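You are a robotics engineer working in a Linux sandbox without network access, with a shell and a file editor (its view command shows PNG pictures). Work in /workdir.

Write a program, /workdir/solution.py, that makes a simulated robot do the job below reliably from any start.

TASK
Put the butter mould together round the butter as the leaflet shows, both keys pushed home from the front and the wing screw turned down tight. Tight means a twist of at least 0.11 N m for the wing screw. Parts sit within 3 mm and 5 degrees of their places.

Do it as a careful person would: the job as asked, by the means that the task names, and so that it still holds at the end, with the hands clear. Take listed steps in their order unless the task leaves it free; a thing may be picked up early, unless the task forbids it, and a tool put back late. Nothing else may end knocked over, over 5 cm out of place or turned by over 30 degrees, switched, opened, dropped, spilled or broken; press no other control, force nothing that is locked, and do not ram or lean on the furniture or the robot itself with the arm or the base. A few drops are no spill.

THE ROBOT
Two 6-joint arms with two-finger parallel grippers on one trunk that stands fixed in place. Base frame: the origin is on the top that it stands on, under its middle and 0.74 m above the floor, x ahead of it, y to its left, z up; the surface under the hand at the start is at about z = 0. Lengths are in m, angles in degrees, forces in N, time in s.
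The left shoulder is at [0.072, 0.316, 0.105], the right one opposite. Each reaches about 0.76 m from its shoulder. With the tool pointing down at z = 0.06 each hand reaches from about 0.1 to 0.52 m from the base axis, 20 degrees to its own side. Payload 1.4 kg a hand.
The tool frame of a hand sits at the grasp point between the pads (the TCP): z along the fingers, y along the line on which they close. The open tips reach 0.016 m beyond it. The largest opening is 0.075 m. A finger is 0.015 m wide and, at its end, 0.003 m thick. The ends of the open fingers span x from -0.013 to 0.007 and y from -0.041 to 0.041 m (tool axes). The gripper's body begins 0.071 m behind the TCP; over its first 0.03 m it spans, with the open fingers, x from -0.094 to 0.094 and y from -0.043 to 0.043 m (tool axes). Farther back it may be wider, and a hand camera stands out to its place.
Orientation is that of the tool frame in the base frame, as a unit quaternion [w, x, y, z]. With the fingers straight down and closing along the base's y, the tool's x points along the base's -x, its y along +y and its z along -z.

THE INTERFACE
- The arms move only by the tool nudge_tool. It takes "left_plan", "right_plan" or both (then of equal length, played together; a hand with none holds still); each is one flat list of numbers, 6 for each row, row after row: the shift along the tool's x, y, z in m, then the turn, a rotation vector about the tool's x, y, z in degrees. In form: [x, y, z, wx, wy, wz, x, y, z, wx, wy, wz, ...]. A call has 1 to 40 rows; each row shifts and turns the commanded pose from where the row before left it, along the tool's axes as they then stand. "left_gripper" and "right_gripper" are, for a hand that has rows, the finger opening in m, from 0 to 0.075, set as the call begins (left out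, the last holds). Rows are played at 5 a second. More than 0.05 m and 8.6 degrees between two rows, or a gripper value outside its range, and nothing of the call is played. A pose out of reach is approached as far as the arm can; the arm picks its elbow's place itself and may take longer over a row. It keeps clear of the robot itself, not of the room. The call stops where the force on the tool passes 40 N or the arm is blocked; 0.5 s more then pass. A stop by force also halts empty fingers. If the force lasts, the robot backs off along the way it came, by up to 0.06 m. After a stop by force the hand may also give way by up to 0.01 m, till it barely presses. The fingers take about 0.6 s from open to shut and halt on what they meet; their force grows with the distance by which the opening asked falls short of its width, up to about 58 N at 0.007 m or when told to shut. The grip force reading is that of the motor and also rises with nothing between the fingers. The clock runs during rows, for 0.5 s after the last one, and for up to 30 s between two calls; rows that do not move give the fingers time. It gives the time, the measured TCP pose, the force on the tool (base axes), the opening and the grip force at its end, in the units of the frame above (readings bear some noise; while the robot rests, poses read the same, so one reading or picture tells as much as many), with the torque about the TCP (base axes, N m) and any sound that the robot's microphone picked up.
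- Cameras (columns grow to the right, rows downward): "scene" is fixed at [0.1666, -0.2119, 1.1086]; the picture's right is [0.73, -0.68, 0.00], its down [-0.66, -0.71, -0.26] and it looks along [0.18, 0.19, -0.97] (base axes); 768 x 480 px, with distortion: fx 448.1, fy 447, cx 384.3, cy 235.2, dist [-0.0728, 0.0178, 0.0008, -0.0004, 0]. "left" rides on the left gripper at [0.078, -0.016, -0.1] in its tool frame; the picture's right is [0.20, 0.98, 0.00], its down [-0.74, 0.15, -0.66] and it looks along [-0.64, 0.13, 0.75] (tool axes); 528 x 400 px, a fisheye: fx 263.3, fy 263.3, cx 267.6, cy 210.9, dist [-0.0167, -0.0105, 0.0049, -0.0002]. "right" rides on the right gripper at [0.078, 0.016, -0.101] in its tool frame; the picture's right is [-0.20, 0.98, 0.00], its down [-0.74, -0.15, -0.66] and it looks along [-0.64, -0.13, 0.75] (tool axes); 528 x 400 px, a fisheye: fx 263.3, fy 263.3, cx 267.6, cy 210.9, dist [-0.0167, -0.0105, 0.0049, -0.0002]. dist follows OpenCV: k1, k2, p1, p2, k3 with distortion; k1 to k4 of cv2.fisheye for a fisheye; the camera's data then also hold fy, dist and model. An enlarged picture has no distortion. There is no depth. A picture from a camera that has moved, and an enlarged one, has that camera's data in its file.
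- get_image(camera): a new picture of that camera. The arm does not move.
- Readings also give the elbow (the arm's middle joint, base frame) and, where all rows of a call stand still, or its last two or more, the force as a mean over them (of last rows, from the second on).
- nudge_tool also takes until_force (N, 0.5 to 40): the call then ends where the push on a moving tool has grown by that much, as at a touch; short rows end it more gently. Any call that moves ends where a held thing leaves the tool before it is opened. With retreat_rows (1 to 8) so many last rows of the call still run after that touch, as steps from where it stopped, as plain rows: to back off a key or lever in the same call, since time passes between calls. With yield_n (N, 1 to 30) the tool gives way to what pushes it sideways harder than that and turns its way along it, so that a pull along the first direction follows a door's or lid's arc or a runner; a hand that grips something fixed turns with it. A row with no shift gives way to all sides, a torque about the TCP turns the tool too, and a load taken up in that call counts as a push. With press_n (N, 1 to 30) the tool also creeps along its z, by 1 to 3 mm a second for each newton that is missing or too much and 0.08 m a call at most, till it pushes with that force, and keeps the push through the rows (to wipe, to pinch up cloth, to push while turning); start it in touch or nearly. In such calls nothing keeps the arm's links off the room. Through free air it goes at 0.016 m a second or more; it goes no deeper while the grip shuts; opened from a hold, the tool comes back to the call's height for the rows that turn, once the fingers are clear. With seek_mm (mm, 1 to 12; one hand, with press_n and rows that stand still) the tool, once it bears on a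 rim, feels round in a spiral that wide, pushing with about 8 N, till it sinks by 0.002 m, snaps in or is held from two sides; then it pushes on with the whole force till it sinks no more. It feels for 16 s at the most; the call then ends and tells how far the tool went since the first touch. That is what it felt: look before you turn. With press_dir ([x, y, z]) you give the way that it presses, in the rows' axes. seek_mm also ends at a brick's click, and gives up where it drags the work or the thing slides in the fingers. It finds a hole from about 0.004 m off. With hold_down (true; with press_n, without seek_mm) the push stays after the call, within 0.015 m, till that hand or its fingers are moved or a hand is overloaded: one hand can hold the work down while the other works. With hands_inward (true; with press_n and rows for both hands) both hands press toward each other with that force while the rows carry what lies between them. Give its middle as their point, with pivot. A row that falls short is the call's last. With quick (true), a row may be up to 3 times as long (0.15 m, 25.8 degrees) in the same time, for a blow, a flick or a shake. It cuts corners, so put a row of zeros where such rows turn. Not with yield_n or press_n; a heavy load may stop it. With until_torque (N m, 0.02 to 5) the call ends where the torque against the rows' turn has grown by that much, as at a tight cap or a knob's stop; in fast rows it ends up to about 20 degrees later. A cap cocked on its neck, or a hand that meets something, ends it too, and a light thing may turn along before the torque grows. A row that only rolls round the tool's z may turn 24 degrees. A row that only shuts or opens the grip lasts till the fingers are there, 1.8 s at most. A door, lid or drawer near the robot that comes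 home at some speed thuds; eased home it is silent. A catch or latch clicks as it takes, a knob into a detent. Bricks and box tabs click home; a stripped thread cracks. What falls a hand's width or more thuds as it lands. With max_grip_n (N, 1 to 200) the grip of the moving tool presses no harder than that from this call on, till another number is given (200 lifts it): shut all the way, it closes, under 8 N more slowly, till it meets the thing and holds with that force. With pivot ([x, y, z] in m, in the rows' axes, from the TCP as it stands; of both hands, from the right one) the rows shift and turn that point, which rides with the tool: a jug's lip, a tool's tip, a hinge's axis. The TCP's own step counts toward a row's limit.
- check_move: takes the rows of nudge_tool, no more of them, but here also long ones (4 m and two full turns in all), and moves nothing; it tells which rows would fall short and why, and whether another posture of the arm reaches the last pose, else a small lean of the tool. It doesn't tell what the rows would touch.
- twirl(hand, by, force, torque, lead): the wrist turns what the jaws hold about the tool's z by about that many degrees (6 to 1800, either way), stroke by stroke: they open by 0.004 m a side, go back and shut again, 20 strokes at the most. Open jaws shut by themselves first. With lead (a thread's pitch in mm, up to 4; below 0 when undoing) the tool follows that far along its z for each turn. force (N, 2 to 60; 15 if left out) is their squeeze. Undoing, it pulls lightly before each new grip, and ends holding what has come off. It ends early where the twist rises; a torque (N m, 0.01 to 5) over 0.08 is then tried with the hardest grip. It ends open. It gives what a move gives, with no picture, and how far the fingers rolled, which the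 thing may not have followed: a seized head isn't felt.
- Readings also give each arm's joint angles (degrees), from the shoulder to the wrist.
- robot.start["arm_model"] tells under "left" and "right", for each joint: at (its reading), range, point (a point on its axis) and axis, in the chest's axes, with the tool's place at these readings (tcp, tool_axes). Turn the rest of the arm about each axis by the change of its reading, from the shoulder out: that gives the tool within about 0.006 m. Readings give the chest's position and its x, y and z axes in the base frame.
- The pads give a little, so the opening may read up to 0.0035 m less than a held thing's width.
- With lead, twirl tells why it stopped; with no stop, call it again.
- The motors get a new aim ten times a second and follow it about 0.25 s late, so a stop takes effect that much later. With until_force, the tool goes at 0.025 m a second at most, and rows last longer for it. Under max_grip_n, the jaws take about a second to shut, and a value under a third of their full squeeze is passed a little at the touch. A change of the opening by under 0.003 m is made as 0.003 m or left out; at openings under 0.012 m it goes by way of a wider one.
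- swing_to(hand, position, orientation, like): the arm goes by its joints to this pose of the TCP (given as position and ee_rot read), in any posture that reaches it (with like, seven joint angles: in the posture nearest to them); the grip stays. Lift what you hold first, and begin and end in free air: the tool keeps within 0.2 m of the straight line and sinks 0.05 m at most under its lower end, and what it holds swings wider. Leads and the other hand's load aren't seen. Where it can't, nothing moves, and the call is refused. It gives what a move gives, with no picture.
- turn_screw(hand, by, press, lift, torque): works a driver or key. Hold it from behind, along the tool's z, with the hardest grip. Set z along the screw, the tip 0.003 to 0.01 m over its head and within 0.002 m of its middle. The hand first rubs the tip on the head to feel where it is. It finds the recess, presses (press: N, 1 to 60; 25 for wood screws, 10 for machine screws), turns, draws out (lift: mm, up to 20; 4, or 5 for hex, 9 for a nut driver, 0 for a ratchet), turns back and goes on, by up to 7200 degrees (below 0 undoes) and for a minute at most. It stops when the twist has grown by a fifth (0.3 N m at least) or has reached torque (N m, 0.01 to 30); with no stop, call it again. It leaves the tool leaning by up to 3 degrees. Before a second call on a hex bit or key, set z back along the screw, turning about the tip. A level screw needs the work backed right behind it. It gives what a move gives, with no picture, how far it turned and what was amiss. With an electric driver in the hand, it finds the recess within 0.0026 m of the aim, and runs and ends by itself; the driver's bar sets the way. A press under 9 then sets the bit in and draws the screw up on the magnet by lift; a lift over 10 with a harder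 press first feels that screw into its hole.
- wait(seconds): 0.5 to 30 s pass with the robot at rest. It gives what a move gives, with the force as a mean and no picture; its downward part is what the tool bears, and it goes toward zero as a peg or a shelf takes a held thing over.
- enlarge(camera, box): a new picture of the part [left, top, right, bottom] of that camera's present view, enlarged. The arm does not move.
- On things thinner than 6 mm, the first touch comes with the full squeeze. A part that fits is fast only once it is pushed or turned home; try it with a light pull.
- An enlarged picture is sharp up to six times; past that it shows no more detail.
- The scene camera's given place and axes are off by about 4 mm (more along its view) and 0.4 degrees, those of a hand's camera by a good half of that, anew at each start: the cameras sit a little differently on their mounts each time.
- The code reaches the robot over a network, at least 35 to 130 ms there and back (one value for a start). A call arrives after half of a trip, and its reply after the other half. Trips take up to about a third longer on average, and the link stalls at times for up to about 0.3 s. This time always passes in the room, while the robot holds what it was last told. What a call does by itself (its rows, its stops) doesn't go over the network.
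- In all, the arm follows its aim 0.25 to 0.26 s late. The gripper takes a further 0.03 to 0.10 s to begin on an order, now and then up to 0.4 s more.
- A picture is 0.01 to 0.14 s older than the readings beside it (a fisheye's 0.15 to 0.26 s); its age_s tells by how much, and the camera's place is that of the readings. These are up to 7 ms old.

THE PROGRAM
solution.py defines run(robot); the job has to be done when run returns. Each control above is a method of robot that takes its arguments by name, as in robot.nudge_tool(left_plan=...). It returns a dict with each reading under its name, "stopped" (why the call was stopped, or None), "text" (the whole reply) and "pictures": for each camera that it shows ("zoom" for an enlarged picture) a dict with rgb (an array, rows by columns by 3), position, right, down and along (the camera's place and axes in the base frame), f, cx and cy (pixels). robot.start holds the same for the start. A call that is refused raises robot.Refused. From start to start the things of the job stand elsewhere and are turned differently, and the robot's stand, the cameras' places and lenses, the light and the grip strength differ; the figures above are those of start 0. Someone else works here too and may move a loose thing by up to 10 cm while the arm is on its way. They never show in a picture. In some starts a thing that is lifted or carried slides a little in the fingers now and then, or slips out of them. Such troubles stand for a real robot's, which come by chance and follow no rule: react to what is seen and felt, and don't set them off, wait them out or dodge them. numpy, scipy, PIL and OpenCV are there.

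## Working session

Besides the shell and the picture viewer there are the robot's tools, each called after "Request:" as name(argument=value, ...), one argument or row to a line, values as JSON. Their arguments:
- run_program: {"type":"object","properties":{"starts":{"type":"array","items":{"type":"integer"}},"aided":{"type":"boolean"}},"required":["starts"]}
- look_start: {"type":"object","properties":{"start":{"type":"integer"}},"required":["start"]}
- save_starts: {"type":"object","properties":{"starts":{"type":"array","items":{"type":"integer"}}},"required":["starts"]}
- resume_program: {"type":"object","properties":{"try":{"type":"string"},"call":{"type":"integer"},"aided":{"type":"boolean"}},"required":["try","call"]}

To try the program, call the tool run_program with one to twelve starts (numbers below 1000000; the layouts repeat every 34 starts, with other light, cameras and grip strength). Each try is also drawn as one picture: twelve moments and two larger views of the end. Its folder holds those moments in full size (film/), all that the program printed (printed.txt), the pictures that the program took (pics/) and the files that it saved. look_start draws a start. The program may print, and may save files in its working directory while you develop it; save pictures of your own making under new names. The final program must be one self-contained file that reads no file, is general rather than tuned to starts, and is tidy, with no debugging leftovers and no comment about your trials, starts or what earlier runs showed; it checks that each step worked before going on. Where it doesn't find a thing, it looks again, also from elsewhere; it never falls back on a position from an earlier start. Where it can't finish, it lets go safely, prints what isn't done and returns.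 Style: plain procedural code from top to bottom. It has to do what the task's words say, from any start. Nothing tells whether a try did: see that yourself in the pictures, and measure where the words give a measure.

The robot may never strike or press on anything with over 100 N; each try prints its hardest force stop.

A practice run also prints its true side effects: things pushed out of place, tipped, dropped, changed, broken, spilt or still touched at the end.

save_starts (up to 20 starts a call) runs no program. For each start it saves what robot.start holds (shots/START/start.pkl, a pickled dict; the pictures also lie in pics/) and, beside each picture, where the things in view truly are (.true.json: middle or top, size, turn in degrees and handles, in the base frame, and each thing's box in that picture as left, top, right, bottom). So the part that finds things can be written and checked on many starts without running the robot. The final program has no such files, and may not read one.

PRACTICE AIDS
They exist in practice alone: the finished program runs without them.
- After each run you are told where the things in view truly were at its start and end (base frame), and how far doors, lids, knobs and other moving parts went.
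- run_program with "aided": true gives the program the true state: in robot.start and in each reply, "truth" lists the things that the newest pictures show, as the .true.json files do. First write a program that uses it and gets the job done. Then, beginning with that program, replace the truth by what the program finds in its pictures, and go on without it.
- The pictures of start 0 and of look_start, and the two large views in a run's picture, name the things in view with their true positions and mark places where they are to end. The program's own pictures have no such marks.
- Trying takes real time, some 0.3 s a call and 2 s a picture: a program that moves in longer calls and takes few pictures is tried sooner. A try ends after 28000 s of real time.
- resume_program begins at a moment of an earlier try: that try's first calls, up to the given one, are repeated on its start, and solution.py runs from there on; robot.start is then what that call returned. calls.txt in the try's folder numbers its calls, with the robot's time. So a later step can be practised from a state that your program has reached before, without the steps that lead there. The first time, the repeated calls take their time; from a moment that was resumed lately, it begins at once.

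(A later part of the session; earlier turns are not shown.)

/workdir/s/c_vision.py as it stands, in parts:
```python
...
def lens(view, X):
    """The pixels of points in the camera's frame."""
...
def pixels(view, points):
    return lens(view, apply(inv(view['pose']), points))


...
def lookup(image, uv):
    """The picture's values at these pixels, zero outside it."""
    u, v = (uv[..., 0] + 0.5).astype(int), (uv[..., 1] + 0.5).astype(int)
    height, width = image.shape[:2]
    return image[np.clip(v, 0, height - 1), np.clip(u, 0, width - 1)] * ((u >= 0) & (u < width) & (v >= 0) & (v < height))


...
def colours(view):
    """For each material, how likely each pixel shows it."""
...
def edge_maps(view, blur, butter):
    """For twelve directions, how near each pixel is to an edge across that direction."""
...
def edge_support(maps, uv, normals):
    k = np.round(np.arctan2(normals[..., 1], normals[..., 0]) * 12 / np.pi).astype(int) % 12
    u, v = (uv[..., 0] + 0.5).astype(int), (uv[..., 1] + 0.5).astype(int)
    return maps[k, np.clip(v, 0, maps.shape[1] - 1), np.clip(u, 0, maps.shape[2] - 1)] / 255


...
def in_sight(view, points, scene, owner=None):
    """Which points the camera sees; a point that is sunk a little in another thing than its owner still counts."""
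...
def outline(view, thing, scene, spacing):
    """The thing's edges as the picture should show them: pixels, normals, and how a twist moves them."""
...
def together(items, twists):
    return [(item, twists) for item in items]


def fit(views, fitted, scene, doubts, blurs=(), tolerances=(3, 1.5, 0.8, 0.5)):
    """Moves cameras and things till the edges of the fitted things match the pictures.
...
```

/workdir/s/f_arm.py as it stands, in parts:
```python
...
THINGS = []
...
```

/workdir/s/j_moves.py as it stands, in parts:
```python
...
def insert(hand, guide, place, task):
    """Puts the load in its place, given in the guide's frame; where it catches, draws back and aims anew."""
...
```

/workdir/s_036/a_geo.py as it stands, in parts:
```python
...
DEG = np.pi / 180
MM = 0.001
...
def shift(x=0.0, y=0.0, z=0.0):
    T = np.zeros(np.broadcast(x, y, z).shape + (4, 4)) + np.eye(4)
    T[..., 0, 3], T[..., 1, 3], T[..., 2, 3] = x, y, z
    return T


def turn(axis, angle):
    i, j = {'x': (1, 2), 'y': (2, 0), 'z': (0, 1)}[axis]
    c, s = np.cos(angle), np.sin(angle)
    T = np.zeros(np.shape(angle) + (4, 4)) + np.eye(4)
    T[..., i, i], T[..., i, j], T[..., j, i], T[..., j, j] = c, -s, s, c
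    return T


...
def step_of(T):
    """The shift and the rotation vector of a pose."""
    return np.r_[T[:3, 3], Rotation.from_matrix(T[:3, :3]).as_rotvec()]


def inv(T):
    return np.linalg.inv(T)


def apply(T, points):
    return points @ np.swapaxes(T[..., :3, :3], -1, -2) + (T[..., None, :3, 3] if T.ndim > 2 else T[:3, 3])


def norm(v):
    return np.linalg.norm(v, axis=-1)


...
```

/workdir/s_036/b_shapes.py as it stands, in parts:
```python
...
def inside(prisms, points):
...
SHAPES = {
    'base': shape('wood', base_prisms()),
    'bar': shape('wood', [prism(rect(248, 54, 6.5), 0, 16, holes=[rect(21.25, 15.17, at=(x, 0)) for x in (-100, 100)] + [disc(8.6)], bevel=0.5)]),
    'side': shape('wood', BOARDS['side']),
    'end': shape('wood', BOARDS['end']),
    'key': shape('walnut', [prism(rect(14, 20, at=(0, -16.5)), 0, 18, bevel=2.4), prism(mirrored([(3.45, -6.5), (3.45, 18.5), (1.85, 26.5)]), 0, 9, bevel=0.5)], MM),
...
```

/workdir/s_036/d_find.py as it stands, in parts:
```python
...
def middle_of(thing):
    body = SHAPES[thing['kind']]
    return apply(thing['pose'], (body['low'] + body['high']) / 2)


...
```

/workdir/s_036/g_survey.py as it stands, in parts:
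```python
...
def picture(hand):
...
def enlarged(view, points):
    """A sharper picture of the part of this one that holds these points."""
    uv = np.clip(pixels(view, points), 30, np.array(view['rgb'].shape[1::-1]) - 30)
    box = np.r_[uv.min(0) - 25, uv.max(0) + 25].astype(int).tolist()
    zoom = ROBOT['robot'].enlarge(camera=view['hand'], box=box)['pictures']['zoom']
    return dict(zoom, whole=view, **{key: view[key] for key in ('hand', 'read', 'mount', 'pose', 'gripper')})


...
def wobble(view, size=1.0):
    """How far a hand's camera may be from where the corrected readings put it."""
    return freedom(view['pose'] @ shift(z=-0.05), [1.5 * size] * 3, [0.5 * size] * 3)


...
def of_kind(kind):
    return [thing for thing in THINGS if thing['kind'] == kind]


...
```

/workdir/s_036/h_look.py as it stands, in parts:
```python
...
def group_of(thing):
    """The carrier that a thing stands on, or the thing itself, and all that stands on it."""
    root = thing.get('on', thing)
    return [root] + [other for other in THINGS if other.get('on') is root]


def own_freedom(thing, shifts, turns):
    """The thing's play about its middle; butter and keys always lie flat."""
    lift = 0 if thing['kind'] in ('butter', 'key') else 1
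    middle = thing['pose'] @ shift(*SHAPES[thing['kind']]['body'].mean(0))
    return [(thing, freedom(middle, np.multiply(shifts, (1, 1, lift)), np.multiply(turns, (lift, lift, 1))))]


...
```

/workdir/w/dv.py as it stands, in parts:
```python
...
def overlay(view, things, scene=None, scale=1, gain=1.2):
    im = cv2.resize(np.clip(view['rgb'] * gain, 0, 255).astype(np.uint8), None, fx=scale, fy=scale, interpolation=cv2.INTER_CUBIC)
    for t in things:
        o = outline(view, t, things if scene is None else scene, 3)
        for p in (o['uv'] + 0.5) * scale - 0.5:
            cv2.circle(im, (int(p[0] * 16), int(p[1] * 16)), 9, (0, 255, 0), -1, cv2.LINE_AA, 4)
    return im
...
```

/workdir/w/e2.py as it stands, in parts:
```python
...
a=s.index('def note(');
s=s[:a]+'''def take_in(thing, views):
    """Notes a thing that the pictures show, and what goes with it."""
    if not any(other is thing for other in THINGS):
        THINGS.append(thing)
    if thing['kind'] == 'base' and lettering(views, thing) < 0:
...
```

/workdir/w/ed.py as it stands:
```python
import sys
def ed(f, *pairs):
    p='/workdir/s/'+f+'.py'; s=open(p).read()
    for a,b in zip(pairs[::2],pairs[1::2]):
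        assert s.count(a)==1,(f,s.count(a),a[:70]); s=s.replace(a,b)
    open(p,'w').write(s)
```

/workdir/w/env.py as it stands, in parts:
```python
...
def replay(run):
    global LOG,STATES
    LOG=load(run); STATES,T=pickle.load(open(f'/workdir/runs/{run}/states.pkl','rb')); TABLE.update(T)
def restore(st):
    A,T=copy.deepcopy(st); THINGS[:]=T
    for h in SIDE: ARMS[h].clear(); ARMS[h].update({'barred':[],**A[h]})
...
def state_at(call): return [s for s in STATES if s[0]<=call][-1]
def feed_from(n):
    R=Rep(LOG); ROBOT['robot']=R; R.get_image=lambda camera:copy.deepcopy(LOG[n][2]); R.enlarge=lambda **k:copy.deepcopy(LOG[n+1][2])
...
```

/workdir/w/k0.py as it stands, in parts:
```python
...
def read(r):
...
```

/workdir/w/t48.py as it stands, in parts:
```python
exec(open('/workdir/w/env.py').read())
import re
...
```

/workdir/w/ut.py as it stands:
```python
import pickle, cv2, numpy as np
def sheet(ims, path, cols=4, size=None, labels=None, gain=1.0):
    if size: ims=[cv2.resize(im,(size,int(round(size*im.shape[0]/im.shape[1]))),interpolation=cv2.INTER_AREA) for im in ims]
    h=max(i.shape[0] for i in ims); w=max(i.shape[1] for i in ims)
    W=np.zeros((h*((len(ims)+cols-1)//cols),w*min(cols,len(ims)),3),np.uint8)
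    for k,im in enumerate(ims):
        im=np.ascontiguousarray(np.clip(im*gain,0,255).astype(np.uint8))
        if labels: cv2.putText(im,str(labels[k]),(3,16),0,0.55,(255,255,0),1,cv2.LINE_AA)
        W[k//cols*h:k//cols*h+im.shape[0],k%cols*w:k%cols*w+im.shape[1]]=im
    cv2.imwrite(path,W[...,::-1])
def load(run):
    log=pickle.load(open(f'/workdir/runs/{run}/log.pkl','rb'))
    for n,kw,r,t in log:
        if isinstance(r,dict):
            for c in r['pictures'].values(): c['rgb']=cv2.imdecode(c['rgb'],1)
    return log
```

View /workdir/w/a.png

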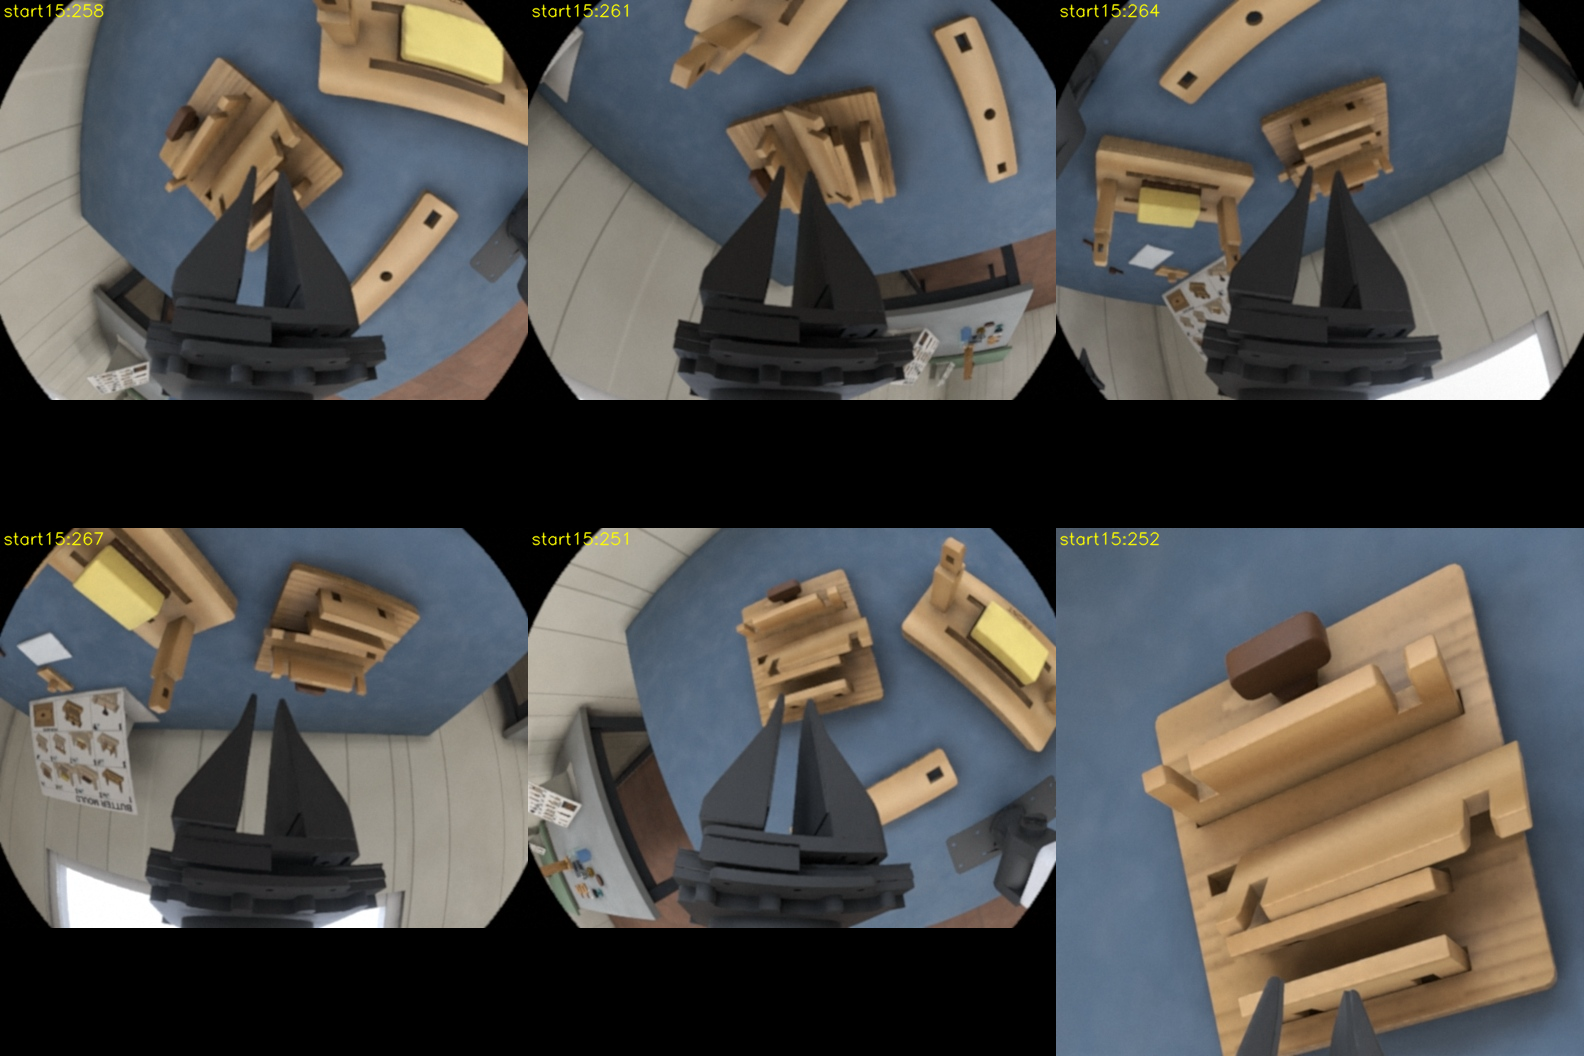

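```bash
cd /workdir && cat > s/d_tumbled.py <<'EOF'


# ---------------------------------------------------------------- finding a part that may have fallen anyhow

VOXEL = 0.003


def new_edges(view, scene):
    """The picture with a mask over the edges of the known things and over the robot."""
    known = np.uint8(colours(view)['robot'] > 0.8)
    for thing in scene:
        u, v = np.int32(outline(view, thing, scene, 2)['uv'] + 0.5).T
        known[v, u] = 1
    return dict({key: view[key] for key in view if isinstance(key, str)}, mask=1 - cv2.dilate(known, np.ones((7, 7), np.uint8)))


def tumbled_poses(kind, count, rng):
    """Turns of a part about its middle: lying on any of its sides, most of them leaning a little or much."""
    sides = np.array([turn('x', k * np.pi / 2) for k in (0, 0, 1, 1, 2, 3)] + [turn('y', k * np.pi / 2) for k in (1, 3)][:2 * (kind in ('key', 'screw'))])
    leans = rng.normal(size=(2, count)) * rng.choice((0, 1), (2, count)) * np.array([[30], [12]]) * DEG
    return turn('z', rng.uniform(-np.pi, np.pi, count)) @ turn('y', leans[1]) @ turn('x', leans[0]) @ sides[rng.integers(len(sides), size=count)]


def tumbled(kind, views, scene, around, reach):
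    """The poses, resting on or against whatever stands round this spot, in which the part best explains the new edges of these pictures."""
    body, rng = SHAPES[kind], np.random.default_rng(0)
    middle, corner = (body['low'] + body['high']) / 2, np.r_[around[:2] - reach, 0]
    size = np.array([int(2 * reach / VOXEL)] * 2 + [70])
    voxels = corner + VOXEL * (np.indices(size).reshape(3, -1).T + 0.5)
    solid = np.any([inside(SHAPES[thing['kind']]['prisms'], apply(inv(thing['pose']), voxels)) for thing in scene], 0)
    heights = (solid * voxels[:, 2]).reshape(size).max(2)
    visible = [in_sight(view, voxels, scene).reshape(size) for view in views]
    masked = [new_edges(view, scene) for view in views]
    wrong = [cv2.erode(1 - likeness(view, body['colour']), np.ones((15, 15))) for view in views]
    edges = np.flatnonzero(~body['printed'] & ~body['smooth'])
    edges = edges[np.linspace(0, len(edges) - 1, 80).astype(int)]
    points, along, n1, n2 = (np.float32(value[edges]) for value in (body['points'] - middle, body['along'], body['n1'], body['n2']))

    def voxels_of(T):
        return tuple(np.moveaxis(np.clip(np.int32((apply(T, points) - corner) / VOXEL), 0, size - 1), -1, 0))

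    def scores(T, blur):
        total, at = 0, voxels_of(T)
        for view, seen, off_colour in zip(masked, visible, wrong):
            C, eye = np.float32(inv(view['pose']) @ T), np.float32(inv(T)[:, :3] @ view['pose'][:, 3])
            X, way = apply(C, points), along @ np.swapaxes(C[:, :3, :3], 1, 2)
            uv, tangent = lens(view, X), way[..., :2] - X[..., :2] * way[..., 2:] / X[..., 2:]
            support = edge_support(edge_maps(view, blur, False), uv, tangent[..., ::-1] * np.float32((-1, 1)))
            facing = (eye @ n1.T > (n1 * points).sum(1)) | (eye @ n2.T > (n2 * points).sum(1))
            total = total + (facing * seen[at] * (support - 0.25 * lookup(view['mask'], uv) - lookup(off_colour, uv))).mean(1)
        return total / len(views)

    def rested(T):
        return shift(z=(heights[voxels_of(T)[:2]] - apply(T, points)[..., 2]).max(1)) @ T

    def best_of(T, blur, count):
        score = np.concatenate([scores(chunk, blur) for chunk in np.array_split(T, len(T) // 2000 + 1)])
        best = np.argsort(-score)[:count]
        return T[best], score[best]

    spots = voxels[np.abs(voxels[:, 2] - 0.012 - np.repeat(heights.ravel(), size[2])) < 0.02]
    spots = spots[np.sum([lookup(off_colour, pixels(view, spots)) for view, off_colour in zip(views, wrong)], 0) < 0.9]
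    if not len(spots):
        return []
    rounds = [rested(shift(*spots[rng.integers(len(spots), size=4000)].T) @ tumbled_poses(kind, 4000, rng)) for _ in range(40)]
    T, score = best_of(np.concatenate(rounds), 21, 1500)
    for blur, count, spread in ((21, 600, 5), (13, 300, 3), (9, 100, 2), (5, 40, 1)):
        tries = np.repeat(T[None], 40, 0)
        noise = rng.normal(size=(6, 39, len(T))) * spread * MM
        turns = noise[3:] / np.maximum(norm(points[:, None] * (1 - np.eye(3))).max(0), 0.02)[:, None, None]
        tries[1:] = shift(*noise[:3]) @ T @ turn('x', turns[0]) @ turn('y', turns[1]) @ turn('z', turns[2])
        score = np.array([scores(each, blur) for each in tries])
        T, score = best_of(tries[score.argmax(0), np.arange(len(T))], blur, count)
    found = []
    for pose, merit in zip(T, score):
        corners = apply(pose, points)
        if all(norm(corners[:, None] - other['corners']).min(1).max() > 0.009 for other in found):
            found.append(dict(kind=kind, pose=pose @ shift(*-middle), corners=corners, news=merit))
    return found[:6]
EOF
cat > /tmp/e3.py <<'EOF'
import sys; sys.path.insert(0,'w')
from ed import ed
ed('c_vision',"power, angle = (xx + yy) / (xx + yy + 0.06**2),","power, angle = view.get('mask', 1) * (xx + yy) / (xx + yy + 0.06**2),")
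ed('d_find','''def colour_evidence(kind, views, scene):''','''def likeness(view, own):
    """How much each pixel looks like this material, in light or shade."""
    c = colours(view)
    return c[own] + {'wood': 0.6 * c['walnut'], 'walnut': 0.4 * c['wood'], 'butter': 0.2 * c['wood'], 'white': 0.3 * c['wood']}[own]


def colour_evidence(kind, views, scene):''',
'''        like = c[own] + {'wood': 0.6 * c['walnut'], 'walnut': 0.4 * c['wood'], 'butter': 0.2 * c['wood'], 'white': 0.3 * c['wood']}[own]
        maps.append((usable, usable * like,''','''        maps.append((usable, usable * likeness(view, own),''')
EOF
python3 /tmp/e3.py; cat > w/t51.py <<'EOF'
exec(open('/workdir/w/env.py').read())
replay('036_start15'); st=state_at(251); print(st[0]); restore(st[1]); part=THINGS[st[2]]; hand=st[3]; THINGS.remove(part) if 0 else None
scene=[t for t in THINGS if t is not part]; rack=of_kind('rack')[0]
feed_from(251); v=picture(hand); z=enlarged(v,np.zeros((1,3)))
known=[t for t in group_of(rack) if t is not part]
fit([v,z],known,scene,[together([v,z],wobble(v,2))],(9,5,3),(2,1.2))
t0=time.time(); F=tumbled('side',[z],scene,middle_of(rack),0.14); print(time.time()-t0)
ims=[]
for f in F:
    fit([z],[f],scene+[f],[own_freedom(f,(2,2,2),(3,3,3))],(5,3),(2,1.2))
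    print(round(f['news'],3),round(f['match'],2),f['edges'],step_of(inv(rack['pose'])@f['pose'])*np.r_[[1e3]*3,[1/DEG]*3])
    ims.append(overlay(z,[f],scene+[f]))
sheet(ims[:3],'w/a.png',3)
EOF
python3 w/t51.py
```

```text
251
6.5526347160339355
0.202 0.57 316 [  21.72   -1.77   32.61    3.19   81.87 -158.87]
0.197 0.78 293 [21.75  3.83 19.56 46.12 -1.83  0.96]
0.196 0.6 330 [21.88 -7.1  44.17 53.08 -1.43  1.13]
0.195 0.64 296 [21.84 -2.95 26.29 42.22 -1.31  1.11]
0.194 0.67 295 [21.69 -1.23 23.05 42.7  -1.45  1.07]
0.191 0.56 316 [  21.9   -11.14   37.53    2.91   71.35 -164.31]
```

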